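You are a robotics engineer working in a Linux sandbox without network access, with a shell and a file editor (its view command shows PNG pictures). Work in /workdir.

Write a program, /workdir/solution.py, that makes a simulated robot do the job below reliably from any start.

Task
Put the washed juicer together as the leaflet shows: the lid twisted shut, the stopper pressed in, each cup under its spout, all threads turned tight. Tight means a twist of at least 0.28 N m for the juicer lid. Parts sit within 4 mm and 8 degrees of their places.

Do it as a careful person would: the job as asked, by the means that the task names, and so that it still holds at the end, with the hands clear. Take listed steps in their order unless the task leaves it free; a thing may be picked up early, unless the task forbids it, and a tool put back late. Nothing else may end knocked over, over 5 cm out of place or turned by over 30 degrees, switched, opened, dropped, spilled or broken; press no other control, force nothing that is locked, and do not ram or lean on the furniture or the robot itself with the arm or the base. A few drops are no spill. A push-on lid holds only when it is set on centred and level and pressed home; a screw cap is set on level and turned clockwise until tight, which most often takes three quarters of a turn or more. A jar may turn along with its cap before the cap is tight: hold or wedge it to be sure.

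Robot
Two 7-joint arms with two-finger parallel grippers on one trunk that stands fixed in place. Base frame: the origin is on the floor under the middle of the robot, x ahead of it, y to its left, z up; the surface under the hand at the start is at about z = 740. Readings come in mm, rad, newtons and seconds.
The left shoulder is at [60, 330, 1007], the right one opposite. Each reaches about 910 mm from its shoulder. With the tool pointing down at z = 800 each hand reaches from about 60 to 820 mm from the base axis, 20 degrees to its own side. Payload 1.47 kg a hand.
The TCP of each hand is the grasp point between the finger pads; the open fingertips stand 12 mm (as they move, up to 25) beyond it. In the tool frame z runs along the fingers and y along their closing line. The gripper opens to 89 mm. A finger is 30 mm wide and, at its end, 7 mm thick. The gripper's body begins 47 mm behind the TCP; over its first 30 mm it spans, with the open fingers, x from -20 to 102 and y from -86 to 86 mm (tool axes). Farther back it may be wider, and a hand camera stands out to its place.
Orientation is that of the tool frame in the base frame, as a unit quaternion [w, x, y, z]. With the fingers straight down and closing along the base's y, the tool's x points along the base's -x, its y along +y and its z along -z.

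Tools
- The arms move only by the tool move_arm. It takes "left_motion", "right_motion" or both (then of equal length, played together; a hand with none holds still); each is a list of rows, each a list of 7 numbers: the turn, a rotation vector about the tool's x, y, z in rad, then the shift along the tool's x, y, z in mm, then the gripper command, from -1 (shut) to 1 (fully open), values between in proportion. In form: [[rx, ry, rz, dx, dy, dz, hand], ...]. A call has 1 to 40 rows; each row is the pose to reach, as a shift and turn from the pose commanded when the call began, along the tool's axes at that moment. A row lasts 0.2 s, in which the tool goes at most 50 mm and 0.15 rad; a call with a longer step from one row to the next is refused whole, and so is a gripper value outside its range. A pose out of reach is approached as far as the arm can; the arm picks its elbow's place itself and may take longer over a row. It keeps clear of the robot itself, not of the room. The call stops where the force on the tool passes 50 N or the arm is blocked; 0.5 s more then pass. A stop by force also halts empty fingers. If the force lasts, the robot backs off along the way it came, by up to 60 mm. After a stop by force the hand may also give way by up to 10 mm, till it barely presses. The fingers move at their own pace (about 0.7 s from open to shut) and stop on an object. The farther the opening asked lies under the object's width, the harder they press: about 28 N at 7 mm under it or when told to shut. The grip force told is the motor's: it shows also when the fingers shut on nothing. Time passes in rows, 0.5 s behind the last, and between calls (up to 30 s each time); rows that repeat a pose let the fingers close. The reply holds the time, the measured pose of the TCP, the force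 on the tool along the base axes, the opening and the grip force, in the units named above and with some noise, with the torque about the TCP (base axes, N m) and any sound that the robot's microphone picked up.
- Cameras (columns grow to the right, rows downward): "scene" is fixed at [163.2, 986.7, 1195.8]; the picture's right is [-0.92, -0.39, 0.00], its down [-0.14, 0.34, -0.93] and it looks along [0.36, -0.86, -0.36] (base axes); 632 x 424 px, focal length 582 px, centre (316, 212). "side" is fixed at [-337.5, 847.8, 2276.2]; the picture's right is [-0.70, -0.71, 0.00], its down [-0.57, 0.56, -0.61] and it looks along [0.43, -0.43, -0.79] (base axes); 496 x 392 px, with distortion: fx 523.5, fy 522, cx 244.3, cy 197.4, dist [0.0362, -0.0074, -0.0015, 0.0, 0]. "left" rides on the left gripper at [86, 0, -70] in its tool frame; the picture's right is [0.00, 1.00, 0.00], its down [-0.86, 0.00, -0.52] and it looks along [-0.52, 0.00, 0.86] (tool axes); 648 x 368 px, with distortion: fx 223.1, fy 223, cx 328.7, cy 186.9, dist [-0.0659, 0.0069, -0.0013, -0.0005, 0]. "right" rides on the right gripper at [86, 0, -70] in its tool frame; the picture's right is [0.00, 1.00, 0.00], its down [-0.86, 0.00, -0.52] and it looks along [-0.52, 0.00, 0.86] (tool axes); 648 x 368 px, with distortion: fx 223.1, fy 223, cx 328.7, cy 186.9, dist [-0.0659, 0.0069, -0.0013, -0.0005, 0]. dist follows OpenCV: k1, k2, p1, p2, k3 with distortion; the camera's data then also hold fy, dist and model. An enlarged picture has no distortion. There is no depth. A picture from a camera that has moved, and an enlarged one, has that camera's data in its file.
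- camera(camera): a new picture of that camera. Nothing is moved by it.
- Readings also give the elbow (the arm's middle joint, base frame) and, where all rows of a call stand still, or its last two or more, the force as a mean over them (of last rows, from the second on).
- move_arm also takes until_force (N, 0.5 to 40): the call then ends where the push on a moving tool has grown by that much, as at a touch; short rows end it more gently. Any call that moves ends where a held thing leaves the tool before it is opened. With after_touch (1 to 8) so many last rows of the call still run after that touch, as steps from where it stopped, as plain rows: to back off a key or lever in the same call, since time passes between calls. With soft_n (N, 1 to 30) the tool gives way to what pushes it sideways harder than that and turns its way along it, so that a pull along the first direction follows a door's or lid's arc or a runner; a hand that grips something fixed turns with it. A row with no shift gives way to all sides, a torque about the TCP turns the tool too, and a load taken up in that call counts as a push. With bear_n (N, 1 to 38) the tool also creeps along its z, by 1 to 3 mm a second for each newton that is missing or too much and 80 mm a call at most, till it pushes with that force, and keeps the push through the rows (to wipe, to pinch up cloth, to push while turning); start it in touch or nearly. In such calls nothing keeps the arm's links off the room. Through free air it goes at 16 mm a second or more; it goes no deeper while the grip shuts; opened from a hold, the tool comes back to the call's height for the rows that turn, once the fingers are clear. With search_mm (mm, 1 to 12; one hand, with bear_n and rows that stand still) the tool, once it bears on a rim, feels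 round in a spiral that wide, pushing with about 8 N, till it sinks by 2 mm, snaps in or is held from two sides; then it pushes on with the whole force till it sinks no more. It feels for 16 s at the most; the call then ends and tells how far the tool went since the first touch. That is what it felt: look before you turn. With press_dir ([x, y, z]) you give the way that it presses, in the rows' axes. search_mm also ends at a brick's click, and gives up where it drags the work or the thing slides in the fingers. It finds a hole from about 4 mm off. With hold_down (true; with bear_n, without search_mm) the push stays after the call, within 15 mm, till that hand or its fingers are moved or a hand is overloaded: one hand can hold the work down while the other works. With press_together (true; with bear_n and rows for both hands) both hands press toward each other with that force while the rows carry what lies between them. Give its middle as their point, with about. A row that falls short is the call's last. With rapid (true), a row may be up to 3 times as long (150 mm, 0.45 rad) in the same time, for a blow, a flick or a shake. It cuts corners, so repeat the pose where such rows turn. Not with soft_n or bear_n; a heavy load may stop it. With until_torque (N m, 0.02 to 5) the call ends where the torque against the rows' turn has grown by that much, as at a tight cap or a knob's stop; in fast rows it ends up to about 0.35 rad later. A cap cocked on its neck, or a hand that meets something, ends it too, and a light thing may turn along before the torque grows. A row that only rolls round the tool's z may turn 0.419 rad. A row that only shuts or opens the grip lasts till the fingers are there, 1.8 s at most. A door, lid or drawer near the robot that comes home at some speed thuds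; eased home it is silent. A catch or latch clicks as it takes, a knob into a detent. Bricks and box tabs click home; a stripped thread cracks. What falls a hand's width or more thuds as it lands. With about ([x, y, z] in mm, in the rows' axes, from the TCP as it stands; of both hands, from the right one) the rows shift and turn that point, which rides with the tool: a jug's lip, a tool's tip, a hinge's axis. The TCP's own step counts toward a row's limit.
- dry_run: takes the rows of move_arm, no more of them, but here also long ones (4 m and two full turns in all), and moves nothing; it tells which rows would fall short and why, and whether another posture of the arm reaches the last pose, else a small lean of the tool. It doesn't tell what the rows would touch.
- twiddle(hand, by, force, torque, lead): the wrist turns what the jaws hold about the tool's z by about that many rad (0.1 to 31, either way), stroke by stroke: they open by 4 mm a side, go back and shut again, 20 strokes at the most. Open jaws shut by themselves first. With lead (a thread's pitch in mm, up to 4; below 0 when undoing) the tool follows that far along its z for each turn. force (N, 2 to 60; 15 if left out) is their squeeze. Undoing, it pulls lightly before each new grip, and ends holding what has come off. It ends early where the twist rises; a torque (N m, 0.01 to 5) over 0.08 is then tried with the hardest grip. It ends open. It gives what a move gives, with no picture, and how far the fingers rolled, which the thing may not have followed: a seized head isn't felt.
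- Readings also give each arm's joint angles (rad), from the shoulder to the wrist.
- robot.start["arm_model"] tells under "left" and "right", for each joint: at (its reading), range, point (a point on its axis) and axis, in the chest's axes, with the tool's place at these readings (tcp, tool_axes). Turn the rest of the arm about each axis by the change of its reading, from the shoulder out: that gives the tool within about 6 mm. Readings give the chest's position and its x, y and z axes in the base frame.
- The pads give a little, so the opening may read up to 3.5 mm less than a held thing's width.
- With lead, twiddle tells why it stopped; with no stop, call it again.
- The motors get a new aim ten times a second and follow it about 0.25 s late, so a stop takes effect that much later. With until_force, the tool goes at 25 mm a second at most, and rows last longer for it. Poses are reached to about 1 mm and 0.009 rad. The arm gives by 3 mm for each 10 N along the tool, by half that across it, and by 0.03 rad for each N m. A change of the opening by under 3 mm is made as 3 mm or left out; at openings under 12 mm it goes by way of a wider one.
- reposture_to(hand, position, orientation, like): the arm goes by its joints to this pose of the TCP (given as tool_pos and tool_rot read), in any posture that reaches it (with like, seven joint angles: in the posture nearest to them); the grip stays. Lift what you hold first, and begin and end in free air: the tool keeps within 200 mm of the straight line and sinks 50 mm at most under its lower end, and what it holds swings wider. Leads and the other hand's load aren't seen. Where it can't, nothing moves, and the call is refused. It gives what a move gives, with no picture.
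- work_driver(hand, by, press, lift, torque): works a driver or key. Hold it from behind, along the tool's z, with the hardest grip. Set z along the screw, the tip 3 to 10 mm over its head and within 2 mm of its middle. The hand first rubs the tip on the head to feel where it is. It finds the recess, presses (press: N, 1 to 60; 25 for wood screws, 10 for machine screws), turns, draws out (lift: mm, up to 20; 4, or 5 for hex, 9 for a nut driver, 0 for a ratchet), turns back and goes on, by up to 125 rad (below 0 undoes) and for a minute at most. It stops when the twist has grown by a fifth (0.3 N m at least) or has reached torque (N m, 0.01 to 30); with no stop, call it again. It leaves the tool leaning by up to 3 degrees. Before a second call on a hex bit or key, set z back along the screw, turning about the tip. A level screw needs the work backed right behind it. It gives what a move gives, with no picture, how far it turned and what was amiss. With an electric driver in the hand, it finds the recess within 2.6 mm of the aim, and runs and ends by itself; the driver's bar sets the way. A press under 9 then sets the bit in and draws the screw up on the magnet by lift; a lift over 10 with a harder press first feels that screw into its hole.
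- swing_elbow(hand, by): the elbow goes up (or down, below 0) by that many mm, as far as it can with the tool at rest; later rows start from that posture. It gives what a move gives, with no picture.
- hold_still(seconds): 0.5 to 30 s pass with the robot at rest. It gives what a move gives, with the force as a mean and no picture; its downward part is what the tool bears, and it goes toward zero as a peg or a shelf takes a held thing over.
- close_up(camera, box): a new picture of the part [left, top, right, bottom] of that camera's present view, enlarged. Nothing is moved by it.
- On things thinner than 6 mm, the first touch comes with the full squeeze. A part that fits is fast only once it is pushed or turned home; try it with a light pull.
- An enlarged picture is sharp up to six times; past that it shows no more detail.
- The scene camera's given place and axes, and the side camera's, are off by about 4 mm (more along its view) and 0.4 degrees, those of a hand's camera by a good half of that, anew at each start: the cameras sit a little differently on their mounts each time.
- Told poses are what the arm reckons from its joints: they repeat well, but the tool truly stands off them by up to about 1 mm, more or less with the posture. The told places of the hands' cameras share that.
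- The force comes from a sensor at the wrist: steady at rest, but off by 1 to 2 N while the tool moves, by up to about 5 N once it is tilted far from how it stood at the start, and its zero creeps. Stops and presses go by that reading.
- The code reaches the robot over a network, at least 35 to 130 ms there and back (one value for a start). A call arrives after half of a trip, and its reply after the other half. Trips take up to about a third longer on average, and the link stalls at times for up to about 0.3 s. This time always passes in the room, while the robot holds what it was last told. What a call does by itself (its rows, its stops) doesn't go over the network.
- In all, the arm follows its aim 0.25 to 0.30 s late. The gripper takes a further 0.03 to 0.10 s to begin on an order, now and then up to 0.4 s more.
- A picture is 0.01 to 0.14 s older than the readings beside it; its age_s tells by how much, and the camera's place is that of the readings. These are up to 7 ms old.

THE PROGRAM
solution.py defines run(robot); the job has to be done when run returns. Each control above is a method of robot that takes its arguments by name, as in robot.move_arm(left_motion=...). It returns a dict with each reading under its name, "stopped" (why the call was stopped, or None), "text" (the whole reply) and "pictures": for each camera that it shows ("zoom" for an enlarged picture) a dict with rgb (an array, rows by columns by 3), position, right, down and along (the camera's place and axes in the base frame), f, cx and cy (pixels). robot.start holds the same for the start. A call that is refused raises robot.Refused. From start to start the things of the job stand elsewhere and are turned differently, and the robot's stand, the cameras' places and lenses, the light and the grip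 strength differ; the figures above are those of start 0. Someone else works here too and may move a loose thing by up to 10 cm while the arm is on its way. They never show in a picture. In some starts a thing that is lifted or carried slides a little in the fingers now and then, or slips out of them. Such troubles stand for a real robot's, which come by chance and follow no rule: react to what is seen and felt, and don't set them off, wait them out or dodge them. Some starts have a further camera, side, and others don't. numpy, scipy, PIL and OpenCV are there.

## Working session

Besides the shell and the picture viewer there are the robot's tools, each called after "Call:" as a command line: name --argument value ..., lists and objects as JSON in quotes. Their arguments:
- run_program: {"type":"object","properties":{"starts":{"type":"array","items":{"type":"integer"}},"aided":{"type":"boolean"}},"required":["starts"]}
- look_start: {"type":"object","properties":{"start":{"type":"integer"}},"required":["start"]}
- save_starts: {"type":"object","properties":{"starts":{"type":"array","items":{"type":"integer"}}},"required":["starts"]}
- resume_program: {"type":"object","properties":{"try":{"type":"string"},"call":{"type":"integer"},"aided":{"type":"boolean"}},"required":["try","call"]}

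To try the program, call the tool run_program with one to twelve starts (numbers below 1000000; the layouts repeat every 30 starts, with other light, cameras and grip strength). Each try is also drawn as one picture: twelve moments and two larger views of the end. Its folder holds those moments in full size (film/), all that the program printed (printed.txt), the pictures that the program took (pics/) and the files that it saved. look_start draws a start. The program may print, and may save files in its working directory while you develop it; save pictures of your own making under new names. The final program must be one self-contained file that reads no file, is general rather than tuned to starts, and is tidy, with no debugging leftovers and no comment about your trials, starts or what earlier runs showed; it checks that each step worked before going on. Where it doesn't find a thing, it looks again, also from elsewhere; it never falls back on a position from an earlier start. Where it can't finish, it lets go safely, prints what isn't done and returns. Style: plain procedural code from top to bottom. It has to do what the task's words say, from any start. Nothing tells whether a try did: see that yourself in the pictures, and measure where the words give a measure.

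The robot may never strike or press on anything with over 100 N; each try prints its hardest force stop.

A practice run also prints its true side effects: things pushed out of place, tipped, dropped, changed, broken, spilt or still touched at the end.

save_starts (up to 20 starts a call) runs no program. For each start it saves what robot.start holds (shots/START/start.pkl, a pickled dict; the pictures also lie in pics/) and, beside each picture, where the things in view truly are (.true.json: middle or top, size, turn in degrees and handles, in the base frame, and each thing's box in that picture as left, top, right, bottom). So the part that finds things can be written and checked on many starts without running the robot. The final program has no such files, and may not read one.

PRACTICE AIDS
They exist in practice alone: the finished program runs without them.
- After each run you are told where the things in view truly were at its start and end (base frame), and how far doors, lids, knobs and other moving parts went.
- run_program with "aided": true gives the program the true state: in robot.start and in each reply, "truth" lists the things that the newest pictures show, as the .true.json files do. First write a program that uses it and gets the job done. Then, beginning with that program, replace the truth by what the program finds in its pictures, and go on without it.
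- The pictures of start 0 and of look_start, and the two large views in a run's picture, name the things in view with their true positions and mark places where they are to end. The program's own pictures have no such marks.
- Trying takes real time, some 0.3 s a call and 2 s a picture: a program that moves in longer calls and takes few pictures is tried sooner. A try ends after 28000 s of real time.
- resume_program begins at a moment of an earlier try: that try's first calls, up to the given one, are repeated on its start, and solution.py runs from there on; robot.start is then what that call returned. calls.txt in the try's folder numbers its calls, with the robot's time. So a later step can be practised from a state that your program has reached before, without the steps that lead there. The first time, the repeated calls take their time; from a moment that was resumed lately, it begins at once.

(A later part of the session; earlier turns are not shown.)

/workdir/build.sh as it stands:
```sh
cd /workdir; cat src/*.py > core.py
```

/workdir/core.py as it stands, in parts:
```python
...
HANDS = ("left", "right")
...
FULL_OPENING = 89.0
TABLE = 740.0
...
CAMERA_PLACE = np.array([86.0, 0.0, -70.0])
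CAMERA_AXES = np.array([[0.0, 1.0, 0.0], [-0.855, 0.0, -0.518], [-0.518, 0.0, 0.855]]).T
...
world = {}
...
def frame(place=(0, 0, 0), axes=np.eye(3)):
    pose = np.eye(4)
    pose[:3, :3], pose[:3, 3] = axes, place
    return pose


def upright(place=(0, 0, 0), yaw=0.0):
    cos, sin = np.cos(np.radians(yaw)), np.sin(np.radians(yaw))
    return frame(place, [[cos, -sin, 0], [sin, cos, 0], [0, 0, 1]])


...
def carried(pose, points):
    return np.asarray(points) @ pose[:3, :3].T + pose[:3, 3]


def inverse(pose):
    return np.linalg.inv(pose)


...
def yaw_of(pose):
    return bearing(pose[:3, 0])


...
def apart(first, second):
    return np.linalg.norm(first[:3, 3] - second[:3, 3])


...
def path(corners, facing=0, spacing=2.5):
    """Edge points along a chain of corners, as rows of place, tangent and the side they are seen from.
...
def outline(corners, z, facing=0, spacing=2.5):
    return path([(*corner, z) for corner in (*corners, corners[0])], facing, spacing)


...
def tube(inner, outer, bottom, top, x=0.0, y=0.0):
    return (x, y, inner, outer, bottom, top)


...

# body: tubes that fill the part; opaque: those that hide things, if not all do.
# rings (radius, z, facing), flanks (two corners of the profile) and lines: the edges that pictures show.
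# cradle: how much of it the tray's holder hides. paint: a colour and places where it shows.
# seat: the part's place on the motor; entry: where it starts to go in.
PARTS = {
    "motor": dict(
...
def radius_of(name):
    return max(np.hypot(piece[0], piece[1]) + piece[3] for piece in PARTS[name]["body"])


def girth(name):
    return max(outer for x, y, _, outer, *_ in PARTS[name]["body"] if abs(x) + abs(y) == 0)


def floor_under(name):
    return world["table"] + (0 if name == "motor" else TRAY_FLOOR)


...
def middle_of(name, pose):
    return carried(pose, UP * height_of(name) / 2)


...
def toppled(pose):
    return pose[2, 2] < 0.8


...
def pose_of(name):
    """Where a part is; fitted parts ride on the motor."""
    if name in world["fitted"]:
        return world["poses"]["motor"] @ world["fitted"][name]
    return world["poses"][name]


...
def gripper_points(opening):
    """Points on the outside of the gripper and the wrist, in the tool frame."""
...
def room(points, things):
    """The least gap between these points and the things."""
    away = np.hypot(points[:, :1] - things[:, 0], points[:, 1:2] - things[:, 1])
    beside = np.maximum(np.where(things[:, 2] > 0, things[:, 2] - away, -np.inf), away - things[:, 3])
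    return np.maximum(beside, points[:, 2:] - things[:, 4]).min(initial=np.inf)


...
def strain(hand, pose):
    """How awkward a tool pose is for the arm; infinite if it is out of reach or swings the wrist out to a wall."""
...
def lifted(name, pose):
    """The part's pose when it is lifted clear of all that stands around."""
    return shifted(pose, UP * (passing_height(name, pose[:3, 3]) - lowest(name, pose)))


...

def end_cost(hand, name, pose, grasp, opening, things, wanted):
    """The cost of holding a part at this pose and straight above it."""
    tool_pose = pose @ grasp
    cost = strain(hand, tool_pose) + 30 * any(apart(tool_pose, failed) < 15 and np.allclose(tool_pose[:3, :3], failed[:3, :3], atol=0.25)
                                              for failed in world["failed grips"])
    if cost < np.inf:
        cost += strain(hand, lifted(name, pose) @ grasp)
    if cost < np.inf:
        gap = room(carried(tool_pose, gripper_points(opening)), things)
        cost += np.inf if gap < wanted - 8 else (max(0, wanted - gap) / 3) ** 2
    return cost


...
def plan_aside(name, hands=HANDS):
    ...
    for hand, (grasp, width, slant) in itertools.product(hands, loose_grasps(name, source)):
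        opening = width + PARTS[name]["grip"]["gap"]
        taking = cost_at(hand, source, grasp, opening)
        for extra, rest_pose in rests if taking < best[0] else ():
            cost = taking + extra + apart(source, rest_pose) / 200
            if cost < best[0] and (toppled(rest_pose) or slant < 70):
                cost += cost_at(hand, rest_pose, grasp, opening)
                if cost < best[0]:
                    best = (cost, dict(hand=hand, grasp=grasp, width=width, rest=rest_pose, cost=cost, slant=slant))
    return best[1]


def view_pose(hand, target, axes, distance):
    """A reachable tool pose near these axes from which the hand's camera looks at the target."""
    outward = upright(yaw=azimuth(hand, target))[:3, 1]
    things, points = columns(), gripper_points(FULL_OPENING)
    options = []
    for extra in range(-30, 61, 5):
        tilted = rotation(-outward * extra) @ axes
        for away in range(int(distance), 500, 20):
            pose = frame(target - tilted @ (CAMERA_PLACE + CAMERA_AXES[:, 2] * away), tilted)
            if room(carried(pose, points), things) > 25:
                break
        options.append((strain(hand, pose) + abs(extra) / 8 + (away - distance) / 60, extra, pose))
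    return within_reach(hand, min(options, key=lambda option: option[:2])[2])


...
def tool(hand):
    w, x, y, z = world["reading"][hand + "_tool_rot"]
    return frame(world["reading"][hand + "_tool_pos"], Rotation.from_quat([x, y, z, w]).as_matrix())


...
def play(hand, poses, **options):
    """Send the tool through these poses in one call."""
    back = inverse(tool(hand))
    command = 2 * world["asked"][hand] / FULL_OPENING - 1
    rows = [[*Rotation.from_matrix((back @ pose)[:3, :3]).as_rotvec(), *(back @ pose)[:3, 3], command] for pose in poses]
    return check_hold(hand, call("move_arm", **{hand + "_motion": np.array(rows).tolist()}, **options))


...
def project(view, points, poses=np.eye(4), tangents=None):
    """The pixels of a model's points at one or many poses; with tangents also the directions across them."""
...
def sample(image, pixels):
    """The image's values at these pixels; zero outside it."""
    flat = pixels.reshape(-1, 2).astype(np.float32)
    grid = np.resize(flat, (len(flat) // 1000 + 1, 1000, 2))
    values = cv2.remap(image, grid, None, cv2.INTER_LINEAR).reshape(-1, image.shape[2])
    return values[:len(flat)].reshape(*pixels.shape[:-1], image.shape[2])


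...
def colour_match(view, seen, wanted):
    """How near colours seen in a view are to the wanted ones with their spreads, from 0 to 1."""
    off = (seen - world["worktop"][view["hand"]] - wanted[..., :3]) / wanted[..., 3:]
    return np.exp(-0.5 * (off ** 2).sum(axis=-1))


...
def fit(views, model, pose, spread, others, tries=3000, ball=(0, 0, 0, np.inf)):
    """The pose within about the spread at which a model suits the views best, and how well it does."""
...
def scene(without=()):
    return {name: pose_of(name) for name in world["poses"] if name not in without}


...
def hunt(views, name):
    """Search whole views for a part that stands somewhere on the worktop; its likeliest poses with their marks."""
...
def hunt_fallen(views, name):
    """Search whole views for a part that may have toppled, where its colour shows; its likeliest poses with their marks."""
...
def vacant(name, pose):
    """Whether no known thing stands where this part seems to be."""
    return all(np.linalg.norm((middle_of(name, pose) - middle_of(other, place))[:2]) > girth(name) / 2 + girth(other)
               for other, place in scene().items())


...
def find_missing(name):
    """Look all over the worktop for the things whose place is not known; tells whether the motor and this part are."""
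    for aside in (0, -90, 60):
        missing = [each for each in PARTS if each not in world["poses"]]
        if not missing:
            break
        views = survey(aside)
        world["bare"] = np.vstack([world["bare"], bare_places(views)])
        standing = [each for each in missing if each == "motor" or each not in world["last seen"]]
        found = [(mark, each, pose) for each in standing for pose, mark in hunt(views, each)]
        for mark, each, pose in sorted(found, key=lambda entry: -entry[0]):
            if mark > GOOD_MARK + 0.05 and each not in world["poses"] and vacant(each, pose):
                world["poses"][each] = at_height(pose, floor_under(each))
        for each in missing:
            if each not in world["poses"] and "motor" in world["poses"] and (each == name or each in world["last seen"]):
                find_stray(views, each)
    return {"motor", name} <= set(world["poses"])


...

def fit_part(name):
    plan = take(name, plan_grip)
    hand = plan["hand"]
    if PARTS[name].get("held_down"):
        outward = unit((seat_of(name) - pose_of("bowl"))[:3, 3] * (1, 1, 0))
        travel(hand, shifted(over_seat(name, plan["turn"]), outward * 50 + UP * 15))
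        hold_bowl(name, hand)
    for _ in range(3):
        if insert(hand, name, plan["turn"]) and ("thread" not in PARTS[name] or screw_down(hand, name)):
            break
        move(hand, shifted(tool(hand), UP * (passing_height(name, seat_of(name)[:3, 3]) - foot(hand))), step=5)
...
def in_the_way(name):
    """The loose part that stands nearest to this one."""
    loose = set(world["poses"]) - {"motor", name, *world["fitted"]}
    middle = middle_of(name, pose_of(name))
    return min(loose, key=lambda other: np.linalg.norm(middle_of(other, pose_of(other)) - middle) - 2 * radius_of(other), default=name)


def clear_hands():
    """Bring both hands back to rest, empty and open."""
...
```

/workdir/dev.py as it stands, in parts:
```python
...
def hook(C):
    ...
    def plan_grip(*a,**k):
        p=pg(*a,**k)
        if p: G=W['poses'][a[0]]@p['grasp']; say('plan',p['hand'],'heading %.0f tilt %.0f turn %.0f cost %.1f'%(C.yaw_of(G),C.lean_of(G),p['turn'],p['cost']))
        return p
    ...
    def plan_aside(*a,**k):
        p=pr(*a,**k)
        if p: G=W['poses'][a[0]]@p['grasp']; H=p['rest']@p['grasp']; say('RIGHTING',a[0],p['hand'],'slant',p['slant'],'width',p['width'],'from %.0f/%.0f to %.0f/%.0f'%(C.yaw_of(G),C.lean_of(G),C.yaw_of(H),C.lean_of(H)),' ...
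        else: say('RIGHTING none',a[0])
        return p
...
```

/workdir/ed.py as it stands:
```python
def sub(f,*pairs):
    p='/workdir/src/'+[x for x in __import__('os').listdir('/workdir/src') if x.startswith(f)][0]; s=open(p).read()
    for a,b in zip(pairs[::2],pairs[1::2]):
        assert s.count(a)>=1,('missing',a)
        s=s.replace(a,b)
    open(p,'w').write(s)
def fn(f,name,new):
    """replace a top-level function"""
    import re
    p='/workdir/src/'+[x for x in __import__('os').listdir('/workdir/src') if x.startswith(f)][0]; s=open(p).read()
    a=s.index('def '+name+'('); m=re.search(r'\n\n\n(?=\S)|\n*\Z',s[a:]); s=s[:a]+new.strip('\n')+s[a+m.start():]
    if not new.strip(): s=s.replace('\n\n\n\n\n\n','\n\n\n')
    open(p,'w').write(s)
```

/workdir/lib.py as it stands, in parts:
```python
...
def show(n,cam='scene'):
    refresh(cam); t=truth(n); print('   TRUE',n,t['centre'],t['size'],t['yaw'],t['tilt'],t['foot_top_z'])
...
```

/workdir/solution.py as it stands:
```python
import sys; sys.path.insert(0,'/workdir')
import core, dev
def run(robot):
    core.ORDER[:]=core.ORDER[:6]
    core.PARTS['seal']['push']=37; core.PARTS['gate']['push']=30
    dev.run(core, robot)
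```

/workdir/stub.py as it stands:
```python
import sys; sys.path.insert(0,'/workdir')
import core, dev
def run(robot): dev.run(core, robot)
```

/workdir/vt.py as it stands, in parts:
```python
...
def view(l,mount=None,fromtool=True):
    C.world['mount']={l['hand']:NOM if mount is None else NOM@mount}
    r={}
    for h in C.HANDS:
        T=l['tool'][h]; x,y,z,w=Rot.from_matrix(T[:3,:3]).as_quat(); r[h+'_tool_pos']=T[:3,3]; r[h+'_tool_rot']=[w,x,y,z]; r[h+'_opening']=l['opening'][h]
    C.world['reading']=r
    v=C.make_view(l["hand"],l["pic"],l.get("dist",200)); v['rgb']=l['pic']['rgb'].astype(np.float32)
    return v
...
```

```bash
cd /workdir && grep -h "bear<\|touch<\|lift_off\|heard" runs/031_start11/dev.txt | cut -c1-170; echo; awk '/===== seal/{p=1} /===== stopper/{p=0} p' runs/031_start13/dev.txt | grep -v "check_load\|load_on" | cut -c1-230;  grep -h "heard" runs/031_start13/dev.txt | cut -c1-170
```

```text
[179] bear<insert<fit_part left {'bear_n': 8, 'search_mm': 4} foot 866.2 F [ 0.2  0.2 -0.8] Tz 0.00 op 4.4 the left tool went since the first touch: [0.5, 0.6, -5.7] / st
[218] bear<insert<fit_part left {'bear_n': 37} foot 875.8 F [-15.8   6.9  37.6] Tz 0.01 op 31.9 
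[263] feel_way<touch<hold_bowl left {'until_force': 3} tcp 955.5 F [-0.2  0.5  0.9] Tz 0.00 op 0.0 stopped in row 11 (left hand): touch; the commanded pose now lies on th
[264] bear<hold_bowl<fit_part left {'bear_n': 16, 'hold_down': True} tcp 955.4 F [-4.5  1.3 15.9] Tz 0.00 op 0.0 
[285] feel_way<touch<press_home right {'until_force': 3} tcp 944.2 F [0.5 0.  0.2] Tz -0.02 op 0.0 stopped in row 13 (right hand): touch; the commanded pose now lies on t
[286] bear<press_home<fit_part right {'bear_n': 26} tcp 942.8 F [-6.6 -4.4 25.6] Tz 0.00 op 0.0 heard: snap
[330] feel_way<touch<hold_bowl right {'until_force': 3} tcp 956.8 F [0.3 0.3 0.6] Tz -0.02 op 0.0 stopped in row 13 (right hand): touch; the commanded pose now lies on th
[331] bear<hold_bowl<fit_part right {'bear_n': 16, 'hold_down': True} tcp 956.6 F [-4.2 -3.2 15.1] Tz 0.01 op 0.0 
[344] bear<insert<fit_part left {'bear_n': 30, 'search_mm': 4} foot 889.4 F [-5.   8.1  8.9] Tz -0.06 op 11.6 the left tool went since the first touch: [1.3, -0.6, -0.1]
[345] bear<insert<fit_part left {'bear_n': 30} foot 889.1 F [-11.1   9.4  29.6] Tz -0.13 op 12.0 

[199] ===== seal t=256 wall 264
[199] plan right heading 0 tilt 0 turn 30 cost 0.0
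[207] #74 sight seal mark 0.85 chg [-0.6  1.  -0.   0.   0.   0. ] err [-0.1 -0.6 -0. ] yaw 0.0 lean 0.0
[207] plan right heading 0 tilt 0 turn 30 cost 0.0
[209] MOVED seal [-17.   3.   0.] to [ 539. -202.  744.] tilt 0 last seen at call 208 during seal reposture<follow_by_joints<travel
[210] MOVED seal [-38.   5.   0.] to [ 501. -197.  744.] tilt 0 last seen at call 209 during seal follow<travel<take
[211] #75 take seal mark 0.00 chg [-0. -0. -0.  0.  0.  0.] err [54.9 -8.6 -0.1] yaw 0.0 lean 0.0
[211] SETBACK seal the seal is not where it was
[237] POSTURE reposture<follow_by_joints<travel right off 0.14 []
[245] #76 EXAMINE seal at [ 499.3 -196.3  748.5] mark 0.59 tilt 0 ('true tilt', 0, 'err', array([-1.1, -0.4, -0.1]))
[245] RIGHTING none seal
[245] RIGHTING hopper right slant 45 width 4 from 30/45 to 30/45 at [ 470. -100.  740.] upright cost 7.2
[249] #77 sight hopper mark 0.63 chg [-0.8  0.8 -0.7  0.   0.   0. ] err [-0.7 -0.4 -0.7] yaw 0.0 lean 0.0
[249] RIGHTING hopper right slant 45 width 4 from 30/45 to 45/45 at [ 440. -100.  740.] upright cost 7.1
[252] POSTURE reposture<follow_by_joints<travel right off 0.15 []
[255] #78 take hopper mark 0.61 chg [ 0.3 -0.1  1.1  0.   0.   0. ] err [-0.4 -0.5  0.3] yaw 0.0 lean 0.0
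[257] feel_way<take<set_aside right {'until_force': 6} tcp 787.8 F [ 0.7 -0.1 -0.4] Tz -0.05 op 19.7 
[259] MOVED hopper [-2.  1. 31.] to [ 453. -228.  775.] tilt 2 last seen at call 258 during seal follow<move<take
[260] MOVED hopper [1. 0. 5.] to [ 454. -228.  780.] tilt 2 last seen at call 259 during seal follow<travel<set_aside
[261] MOVED hopper [-15. 130.   1.] to [439. -98. 781.] tilt 2 last seen at call 260 during seal reposture<follow_by_joints<travel
[262] MOVED hopper [-1.  1. -6.] to [438. -97. 775.] tilt 2 last seen at call 261 during seal follow<travel<set_aside
[265] MOVED hopper [  0.   0. -36.] to [440. -98. 740.] tilt 0 last seen at call 264 during seal feel_way<put_back<set_aside
[265] feel_way<put_back<set_aside right {'until_force': 3} foot 740.7 F [0.5 0.1 0. ] Tz -0.03 op 4.3 stopped in row 21 (right hand): touch; the commanded pose now lies on the row's line, as far along as the tool got
[267] feel_way<let_go<put_back right {'until_force': 10} tcp 808.3 F [ 1.  -0.2 -0.5] Tz -0.06 op 18.0 
[274] plan right heading 0 tilt 0 turn 30 cost 0.2
[274] ===== seal t=352 wall 359
[274] plan right heading 0 tilt 0 turn 30 cost 0.2
[278] #84 sight seal mark 0.88 chg [ 0.3 -0.3  0.   0.   0.  -0. ] err [-0.8 -0.7 -0.6] yaw 0.0 lean 0.0
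[278] plan right heading 0 tilt 0 turn 30 cost 0.2
[282] #85 take seal mark 0.79 chg [ 0.   0.   0.1  0.   0.  -0. ] err [-0.8 -0.7 -0.4] yaw 0.0 lean 0.0
[285] feel_way<take<fit_part right {'until_force': 6} tcp 775.3 F [0.7 0.  0.6] Tz 0.01 op 44.1 stopped in row 6 (right hand): touch; the commanded pose now lies on the row's line, as far along as the tool got
[286] SETBACK seal the fingers met something on their way down
[291] plan right heading -15 tilt 0 turn 45 cost 0.3
[291] ===== seal t=370 wall 377
[291] plan right heading -15 tilt 0 turn 45 cost 0.3
[295] #86 sight seal mark 0.88 chg [ 0.   0.1 -0.   0.   0.  -0. ] err [-0.8 -0.6 -0.4] yaw 0.0 lean 0.0
[295] plan right heading -15 tilt 0 turn 45 cost 0.3
[300] #87 take seal mark 0.78 chg [ 0.1  0.1  0.4  0.   0.  -0. ] err [-0.7 -0.5 -0.1] yaw 0.0 lean 0.0
[302] feel_way<take<fit_part right {'until_force': 6} tcp 775.0 F [ 0.1 -0.7  1.2] Tz 0.02 op 43.5 stopped in row 6 (right hand): touch; the commanded pose now lies on the row's line, as far along as the tool got
[303] SETBACK seal the fingers met something on their way down
[308] plan right heading 75 tilt 0 turn 315 cost 0.9
[308] ===== seal t=389 wall 394
[308] plan right heading 75 tilt 0 turn 315 cost 0.9
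[312] #88 sight seal mark 0.87 chg [-0.2  0.1 -0.   0.   0.  -0. ] err [-0.8 -0.4 -0.1] yaw 0.0 lean 0.0
[312] plan right heading 75 tilt 0 turn 315 cost 0.9
[318] #89 take seal mark 0.83 chg [ 0.3  0.1  0.3  0.   0.  -0. ] err [-0.5 -0.3  0.3] yaw 0.0 lean 0.0
[322] feel_way<take<fit_part right {'until_force': 6} tcp 769.9 F [ 0.2  0.3 -0.3] Tz 0.02 op 43.5 
[329] #92 find_stack motor mark 0.47 chg [-0.1 -1.1  0.   0.   0.  -0.2] err [-0.5 -1.   0. ] yaw -0.9 lean 0.0
[330] #93 find_stack motor mark 0.50 chg [-0.1  0.   0.   0.   0.  -0. ] err [-0.6 -1.   0. ] yaw -0.9 lean 0.0
[333] feel_way<insert<fit_part right {'until_force': 6} foot 921.2 F [ 0.3 -0.1 -0.5] Tz 0.01 op 28.4 
[338] feel_way<insert<fit_part right {'until_force': 3} foot 877.0 F [0.3 0.  0.1] Tz 0.02 op 30.7 stopped in row 27 (right hand): touch; the commanded pose now lies on the row's line, as far along as the tool got
[339] bear<insert<fit_part right {'bear_n': 37} foot 875.3 F [-13.3  -8.1  37.5] Tz -0.08 op 30.4 
[351] feel_way<let_go<fit_part right {'until_force': 10} tcp 919.9 F [ 0.1  0.5 -0.2] Tz 0.02 op 40.0 
[355] #96 find_stack motor mark 0.48 chg [-0.3  0.   0.   0.   0.   0.1] err [-0.9 -0.9  0. ] yaw -0.9 lean 0.0
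[356] #97 find_stack motor mark 0.53 chg [ 0.1 -0.   0.   0.   0.  -0. ] err [-0.9 -1.   0. ] yaw -0.9 lean 0.0
[356] #98 check_seat seal mark 0.67 chg [ 0.2 -0.5 -0.3  0.3  0.   0. ] err [-0.1 -0.4 -0.3] yaw -0.9 lean 0.3
[356] plan right heading 0 tilt 0 turn 15 cost 2.5
[405] bear<press_home<fit_part right {'bear_n': 26} tcp 941.6 F [-9.1 -4.2 26.4] Tz 0.05 op 0.0 heard: snap
```

```bash
cd /workdir && cat show.py | head -30; python show.py 031_start13 84 85 89
```

```text
from vt import *
import sys
ims=[]
for a in sys.argv[1:]:
    if 'start' in a: D=runlog(a); continue
    if a[0]=='v': ims.append(overlay(lview(D,int(a[1:])),C.alone('seal'),np.eye(4),txt=a)); continue
    f=D['fits'][int(a)]; v=lview(D,f['ids'][-1])
    e,p=C.features(v,f['model'],f['F'],f['others'],*f['a'][1:2]); s,c=C.likeness(v,e,p,f['F'][None],.8)
    ims.append(overlay(v,f['model'],f['F'],f['others'],txt=f"#{a} {f['who']} m{f['mark']:.2f} s{s[0]:.2f} c{c[0]:.2f} n{len(e)}"))
tools.grid(ims,3 if len(ims)>4 else 2,'m.png')
```

View /workdir/m.png

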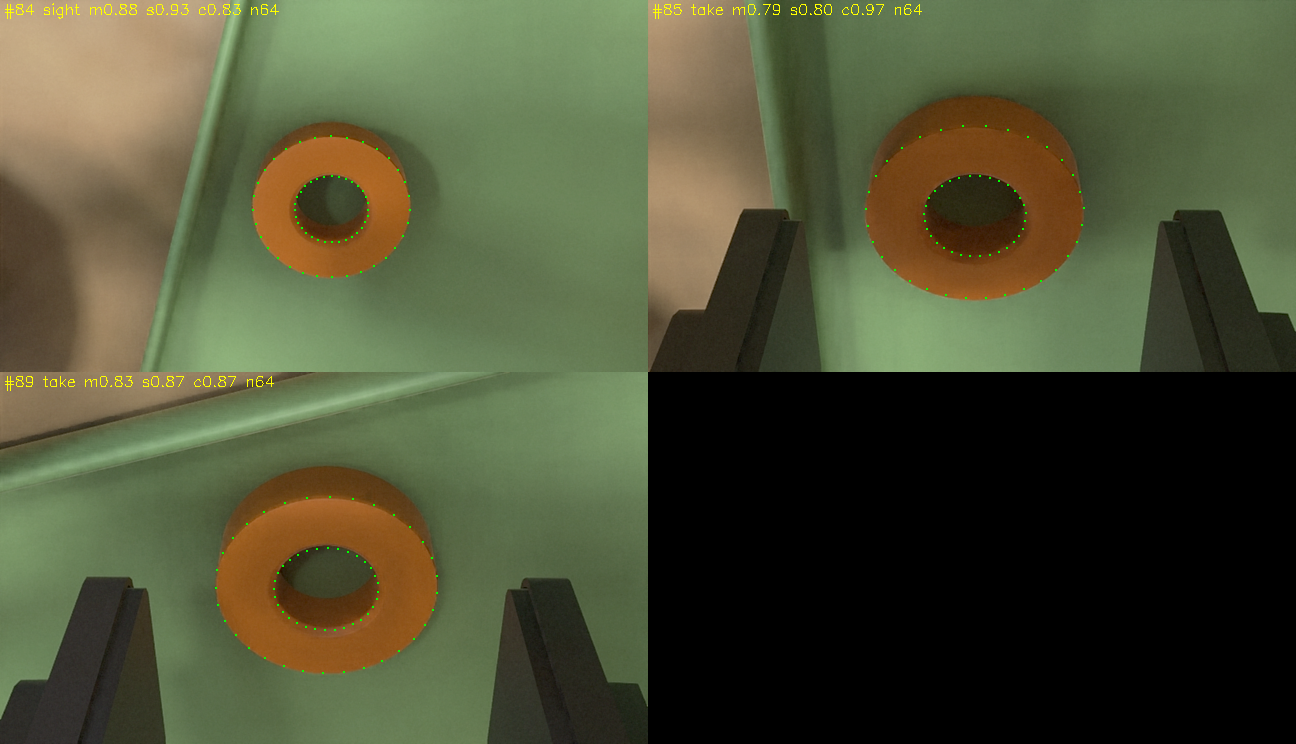

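```bash
cd /workdir && awk 'length>120 {print FILENAME":"FNR": "length": "$0}' src/*.py; python - <<'E'
import ast,re
s=open('/workdir/core.py').read(); t=ast.parse(s)
for n in t.body:
    names=[n.name] if isinstance(n,(ast.FunctionDef,ast.ClassDef)) else [x.id for x in getattr(n,'targets',[]) if isinstance(x,ast.Name)]
    for k in names:
        if len(re.findall(r'\b'+k+r'\b',s))<2: print('unused',k)
    if isinstance(n,ast.FunctionDef):
        st={x.id for x in ast.walk(n) if isinstance(x,ast.Name) and isinstance(x.ctx,ast.Store)}|{a.arg for a in n.args.args}
        ld={x.id for x in ast.walk(n) if isinstance(x,ast.Name) and isinstance(x.ctx,ast.Load)}
        if st-ld-{'_'}: print(n.name,'unused vars',st-ld-{'_'})
E
```

```text
src/b_parts.py:43: 130:     return [*(outline(corners, z, 0, 1.5) for z in (bottom, top)), *(path([(*at, bottom), (*at, top)], 0, 1.5) for at in corners)]
src/b_parts.py:131: 125:         body=[tube(0, 24, 8, 62), tube(0, 19, 0, 66), tube(0, 10, 66, 81)], opaque=[tube(0, 19, 0, 66), tube(0, 10, 66, 80)],
src/c_plan.py:138: 137:     cost = strain(hand, tool_pose) + 30 * any(apart(tool_pose, failed) < 15 and np.allclose(tool_pose[:3, :3], failed[:3, :3], atol=0.25)
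src/c_plan.py:182: 122:                     best = (taking + setting[key], dict(hand=hand, grasp=in_part, width=width, cost=taking + setting[key],
src/c_plan.py:198: 132:     """The ways to grip a part however it stands or lies, each with the part's width there and its slant against the part's axis."""
src/c_plan.py:222: 127:     places = [place for place in np.unique(world["bare"], axis=0) if room(place[None], things) > max(60, radius_of(name) + 10)]
src/d_move.py:51: 121:     rows = [[*Rotation.from_matrix((back @ pose)[:3, :3]).as_rotvec(), *(back @ pose)[:3, 3], command] for pose in poses]
src/d_move.py:68: 122:     reply = call("reposture_to", hand=hand, position=goal[:3, 3].tolist(), orientation=[w, x, y, z], like=joints.tolist())
src/e_see.py:6: 125:     image = cv2.GaussianBlur(np.sqrt(picture["rgb"].astype(np.float32) + 6), (0, 0), max(1.0, 0.3 * picture["f"] / distance))
src/e_see.py:104: 124:     near = [rows[np.linalg.norm(rows[:, :3] - ball[:3], axis=1) < ball[3]] for rows in (np.vstack(edges), np.array(paints))]
src/e_see.py:135: 125:         colour = colour_match(view, sample(view["colours"], project(view, paints[:, :3], poses)), paints[:, 3:]).mean(axis=1)
src/e_see.py:246: 123:         start = upright(place if place[2] > world["table"] + 60 else (*place[:2], floor_under(name) + height + 1), heading)
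src/e_see.py:316: 124:     """Search whole views for a part that may have toppled, where its colour shows; its likeliest poses with their marks."""
src/f_find.py:49: 130:     guesses = [(mark, middle_of(name, pose)) for pose, mark in hunt(views, name) + hunt_fallen(views, name) if vacant(name, pose)]
src/f_find.py:76: 121:             if each not in world["poses"] and "motor" in world["poses"] and (each == name or each in world["last seen"]):
src/f_find.py:136: 121:         pose, mark = fit([view], model, world["poses"]["motor"], (reach, reach, 0, 0, 0, 0.5 + reach / 6), others, tries)
src/f_find.py:178: 122:     for away, angle, rise in itertools.product(np.array((0.6, 1.2, 1.9)) * girth(name) + 12, range(0, 360, 45), (10, 40)):
src/g_job.py:197: 121:     """Look at a part on its seat, from several sides if need be; returns its pose if seen, and whether it sits right."""
src/g_job.py:275: 135:     return min(loose, key=lambda other: np.linalg.norm(middle_of(other, pose_of(other)) - middle) - 2 * radius_of(other), default=name)
src/g_job.py:312: 124:     world.update({"robot": robot, "reading": robot.start, "lens": robot.start["pictures"], "arms": robot.start["arm_model"],
src/g_job.py:313: 128:                   "mount": dict.fromkeys(HANDS, frame(CAMERA_PLACE, CAMERA_AXES)), "worktop": {}, "heights": {}, "table": TABLE,
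src/g_job.py:314: 127:                   "poses": {}, "bare": np.zeros((0, 3)), "last seen": {}, "fitted": {}, "last sound": None, "failed grips": [],
src/g_job.py:315: 126:                   "asked": dict.fromkeys(HANDS, FULL_OPENING), "holding": dict.fromkeys(HANDS), "load": None, "pressing": {}})
```

```bash
cd /workdir && cat > e10.py <<'E'
from ed import *
sub('b', '''    return [*(outline(corners, z, 0, 1.5) for z in (bottom, top)), *(path([(*at, bottom), (*at, top)], 0, 1.5) for at in corners)]
''', '''    posts = [path([(*corner, bottom), (*corner, top)], 0, 1.5) for corner in corners]
    return [outline(corners, z, 0, 1.5) for z in (bottom, top)] + posts
''', '''tube(0, 10, 66, 81)], opaque=[''', '''tube(0, 10, 66, 81)],
        opaque=[''',
'''# body: tubes that fill the part; opaque: those that hide things, if not all do.
# rings (radius, z, facing), flanks (two corners of the profile) and lines: the edges that pictures show.
# cradle: how much of it the tray's holder hides. paint: a colour and places where it shows.
# seat: the part's place on the motor; entry: where it starts to go in.
''', '''# The parts in the leaflet's order.
# body: tubes that fill the part; opaque: those that hide things, if not all do.
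# rings (radius, z, facing), flanks (two corners of the profile) and lines: the edges that pictures show.
# paint: a colour and places where it shows. cradle: how much of the part the tray's holder hides.
# fallen: its looks when it has toppled. symmetry: the turn after which it is the same, if it is not round;
# alike: turns at which it is easily mistaken for itself.
# seat: its place on the motor; entry: where it starts to go in; push: the force for that, in N.
# twist: how far it is turned to and fro to find its key; thread: how far it sinks while it is screwed on.
# held_down: the bowl has to be held meanwhile; snap: the forces, one after another, that press it home.
# nested: the fingers have no room further down, so it is let go just above its seat.
# grip: its width between the fingers and their gap around it, how low they reach, and the wall's radius
# or the funnel's rim if it is held by that.
''')
fn('c', 'end_cost', '''def has_failed(tool_pose):
    """Whether a grip much like this one has gone wrong before."""
    return any(apart(tool_pose, failed) < 15 and np.allclose(tool_pose[:3, :3], failed[:3, :3], atol=0.45)
               for failed in world["failed grips"])


def end_cost(hand, name, pose, grasp, opening, things, wanted):
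    """The cost of holding a part at this pose and straight above it."""
    tool_pose = pose @ grasp
    cost = strain(hand, tool_pose) + 30 * has_failed(tool_pose)
    if cost < np.inf:
        cost += strain(hand, lifted(name, pose) @ grasp)
    if cost < np.inf:
        gap = room(carried(tool_pose, gripper_points(opening)), things)
        cost += np.inf if gap < wanted - 8 else (max(0, wanted - gap) / 3) ** 2
    return cost
''')
sub('c', '''                    best = (taking + setting[key], dict(hand=hand, grasp=in_part, width=width, cost=taking + setting[key],
                                                        turn=turn + yaw_of(world["poses"][name]) - yaw_of(source)))
''', '''                    on_seat = turn + yaw_of(world["poses"][name]) - yaw_of(source)
                    best = (taking + setting[key], dict(hand=hand, grasp=in_part, width=width, turn=on_seat))
''', '''"""The ways to grip a part however it stands or lies, each with the part's width there and its slant against the part's axis."""''',
'''"""The ways to grip a part however it stands or lies: the grasp, the part's width and the slant to its axis."""''',
'''    places = [place for place in np.unique(world["bare"], axis=0) if room(place[None], things) > max(60, radius_of(name) + 10)]
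''', '''    needed = max(60, radius_of(name) + 10)
    places = [place for place in np.unique(world["bare"], axis=0) if room(place[None], things) > needed]
''', 'rest=rest_pose, cost=cost, slant=slant))', 'rest=rest_pose))')
sub('d', '''    back = inverse(tool(hand))
    command = 2 * world["asked"][hand] / FULL_OPENING - 1
    rows = [[*Rotation.from_matrix((back @ pose)[:3, :3]).as_rotvec(), *(back @ pose)[:3, 3], command] for pose in poses]
''', '''    steps = inverse(tool(hand)) @ np.array(poses)
    command = 2 * world["asked"][hand] / FULL_OPENING - 1
    rows = [[*Rotation.from_matrix(step[:3, :3]).as_rotvec(), *step[:3, 3], command] for step in steps]
''', '''position=goal[:3, 3].tolist(), orientation=[w, x, y, z], like=joints.tolist())''',
'''position=goal[:3, 3].tolist(), orientation=[w, x, y, z],
                 like=joints.tolist())''')
sub('e', '''    image = cv2.GaussianBlur(np.sqrt(picture["rgb"].astype(np.float32) + 6), (0, 0), max(1.0, 0.3 * picture["f"] / distance))
''', '''    blur = max(1.0, 0.3 * picture["f"] / distance)
    image = cv2.GaussianBlur(np.sqrt(picture["rgb"].astype(np.float32) + 6), (0, 0), blur)
''', '''    near = [rows[np.linalg.norm(rows[:, :3] - ball[:3], axis=1) < ball[3]] for rows in (np.vstack(edges), np.array(paints))]
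''', '''    near = [rows[np.linalg.norm(rows[:, :3] - ball[:3], axis=1) < ball[3]]
            for rows in (np.vstack(edges), np.array(paints))]
''', '''        colour = colour_match(view, sample(view["colours"], project(view, paints[:, :3], poses)), paints[:, 3:]).mean(axis=1)
''', '''        seen = sample(view["colours"], project(view, paints[:, :3], poses))
        colour = colour_match(view, seen, paints[:, 3:]).mean(axis=1)
''', '''        start = upright(place if place[2] > world["table"] + 60 else (*place[:2], floor_under(name) + height + 1), heading)
        middle, mark = fit(views, {name: pose}, start, spread, scene(without=[name]), tries)
''', '''        z = place[2] if place[2] > world["table"] + 60 else floor_under(name) + height + 1
        middle, mark = fit(views, {name: pose}, upright((*place[:2], z), heading), spread, scene(without=[name]), tries)
''', '''"""Search whole views for a part that may have toppled, where its colour shows; its likeliest poses with their marks."""''',
'''"""Search whole views by colour for a part that may have toppled; its likeliest poses with their marks."""''')
sub('f', '''    guesses = [(mark, middle_of(name, pose)) for pose, mark in hunt(views, name) + hunt_fallen(views, name) if vacant(name, pose)]
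''', '''    found = hunt(views, name) + hunt_fallen(views, name)
    guesses = [(mark, middle_of(name, pose)) for pose, mark in found if vacant(name, pose)]
''', '''        for each in missing:
            if each not in world["poses"] and "motor" in world["poses"] and (each == name or each in world["last seen"]):
''', '''        for each in missing if "motor" in world["poses"] else ():
            if each not in world["poses"] and (each == name or each in world["last seen"]):
''', '''        pose, mark = fit([view], model, world["poses"]["motor"], (reach, reach, 0, 0, 0, 0.5 + reach / 6), others, tries)
''', '''        spread = (reach, reach, 0, 0, 0, 0.5 + reach / 6)
        pose, mark = fit([view], model, world["poses"]["motor"], spread, others, tries)
''', '''    options = []
    for away, angle, rise in itertools.product(np.array((0.6, 1.2, 1.9)) * girth(name) + 12, range(0, 360, 45), (10, 40)):
''', '''    distances, options = np.array((0.6, 1.2, 1.9)) * girth(name) + 12, []
    for away, angle, rise in itertools.product(distances, range(0, 360, 45), (10, 40)):
''')
sub('g', '''"""Look at a part on its seat, from several sides if need be; returns its pose if seen, and whether it sits right."""''',
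'''"""Look at a part on its seat, from several sides if need be: its pose if it is seen, and whether it sits right."""''',
'''    loose = set(world["poses"]) - {"motor", name, *world["fitted"]}
    middle = middle_of(name, pose_of(name))
    return min(loose, key=lambda other: np.linalg.norm(middle_of(other, pose_of(other)) - middle) - 2 * radius_of(other), default=name)
''', '''    middle = middle_of(name, pose_of(name))
    gaps = {other: np.linalg.norm(middle_of(other, pose) - middle) - 2 * radius_of(other)
            for other, pose in scene(without=["motor", name, *world["fitted"]]).items()}
    return min(gaps, key=gaps.get, default=name)
''', '''    world.update({"robot": robot, "reading": robot.start, "lens": robot.start["pictures"], "arms": robot.start["arm_model"],
                  "mount": dict.fromkeys(HANDS, frame(CAMERA_PLACE, CAMERA_AXES)), "worktop": {}, "heights": {}, "table": TABLE,
                  "poses": {}, "bare": np.zeros((0, 3)), "last seen": {}, "fitted": {}, "last sound": None, "failed grips": [],
                  "asked": dict.fromkeys(HANDS, FULL_OPENING), "holding": dict.fromkeys(HANDS), "load": None, "pressing": {}})
''', '''    world.update({
        "robot": robot, "reading": robot.start, "last sound": None, "arms": robot.start["arm_model"],
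        "lens": robot.start["pictures"], "mount": dict.fromkeys(HANDS, frame(CAMERA_PLACE, CAMERA_AXES)),
        "table": TABLE, "heights": {}, "worktop": {}, "bare": np.zeros((0, 3)),
        "poses": {}, "last seen": {}, "fitted": {}, "failed grips": [],
        "asked": dict.fromkeys(HANDS, FULL_OPENING), "holding": dict.fromkeys(HANDS), "load": None, "pressing": {}})
''', '''def fit_part(name):
''', '''def fit_part(name):
    """Take a part, fit it on its seat and see that it sits there."""
''')
E
python e10.py && sh build.sh && awk 'length>120 {print FILENAME":"FNR": "length}' core.py; sed -i "s/ turn %.0f cost %.1f'%(C.yaw_of(G),C.lean_of(G),p\['turn'\],p\['cost'\])/ turn %.0f'%(C.yaw_of(G),C.lean_of(G),p['turn'])/; s/'slant',p\['slant'\],//; s/,'cost %.1f'%p\['cost'\]//" dev.py; grep -n "cost\|slant" dev.py; grep -n "'heard'" dev.py | cut -c1-80; python -c "import core"; cp stub.py solution.py
```

```text
26:            h=k['hand']; d=np.abs(np.array(r[h+'_joint angles'])-k['like']).m
49:            txt=[l for l in r['text'].split('\n') if any(w in l for w in('sto
```

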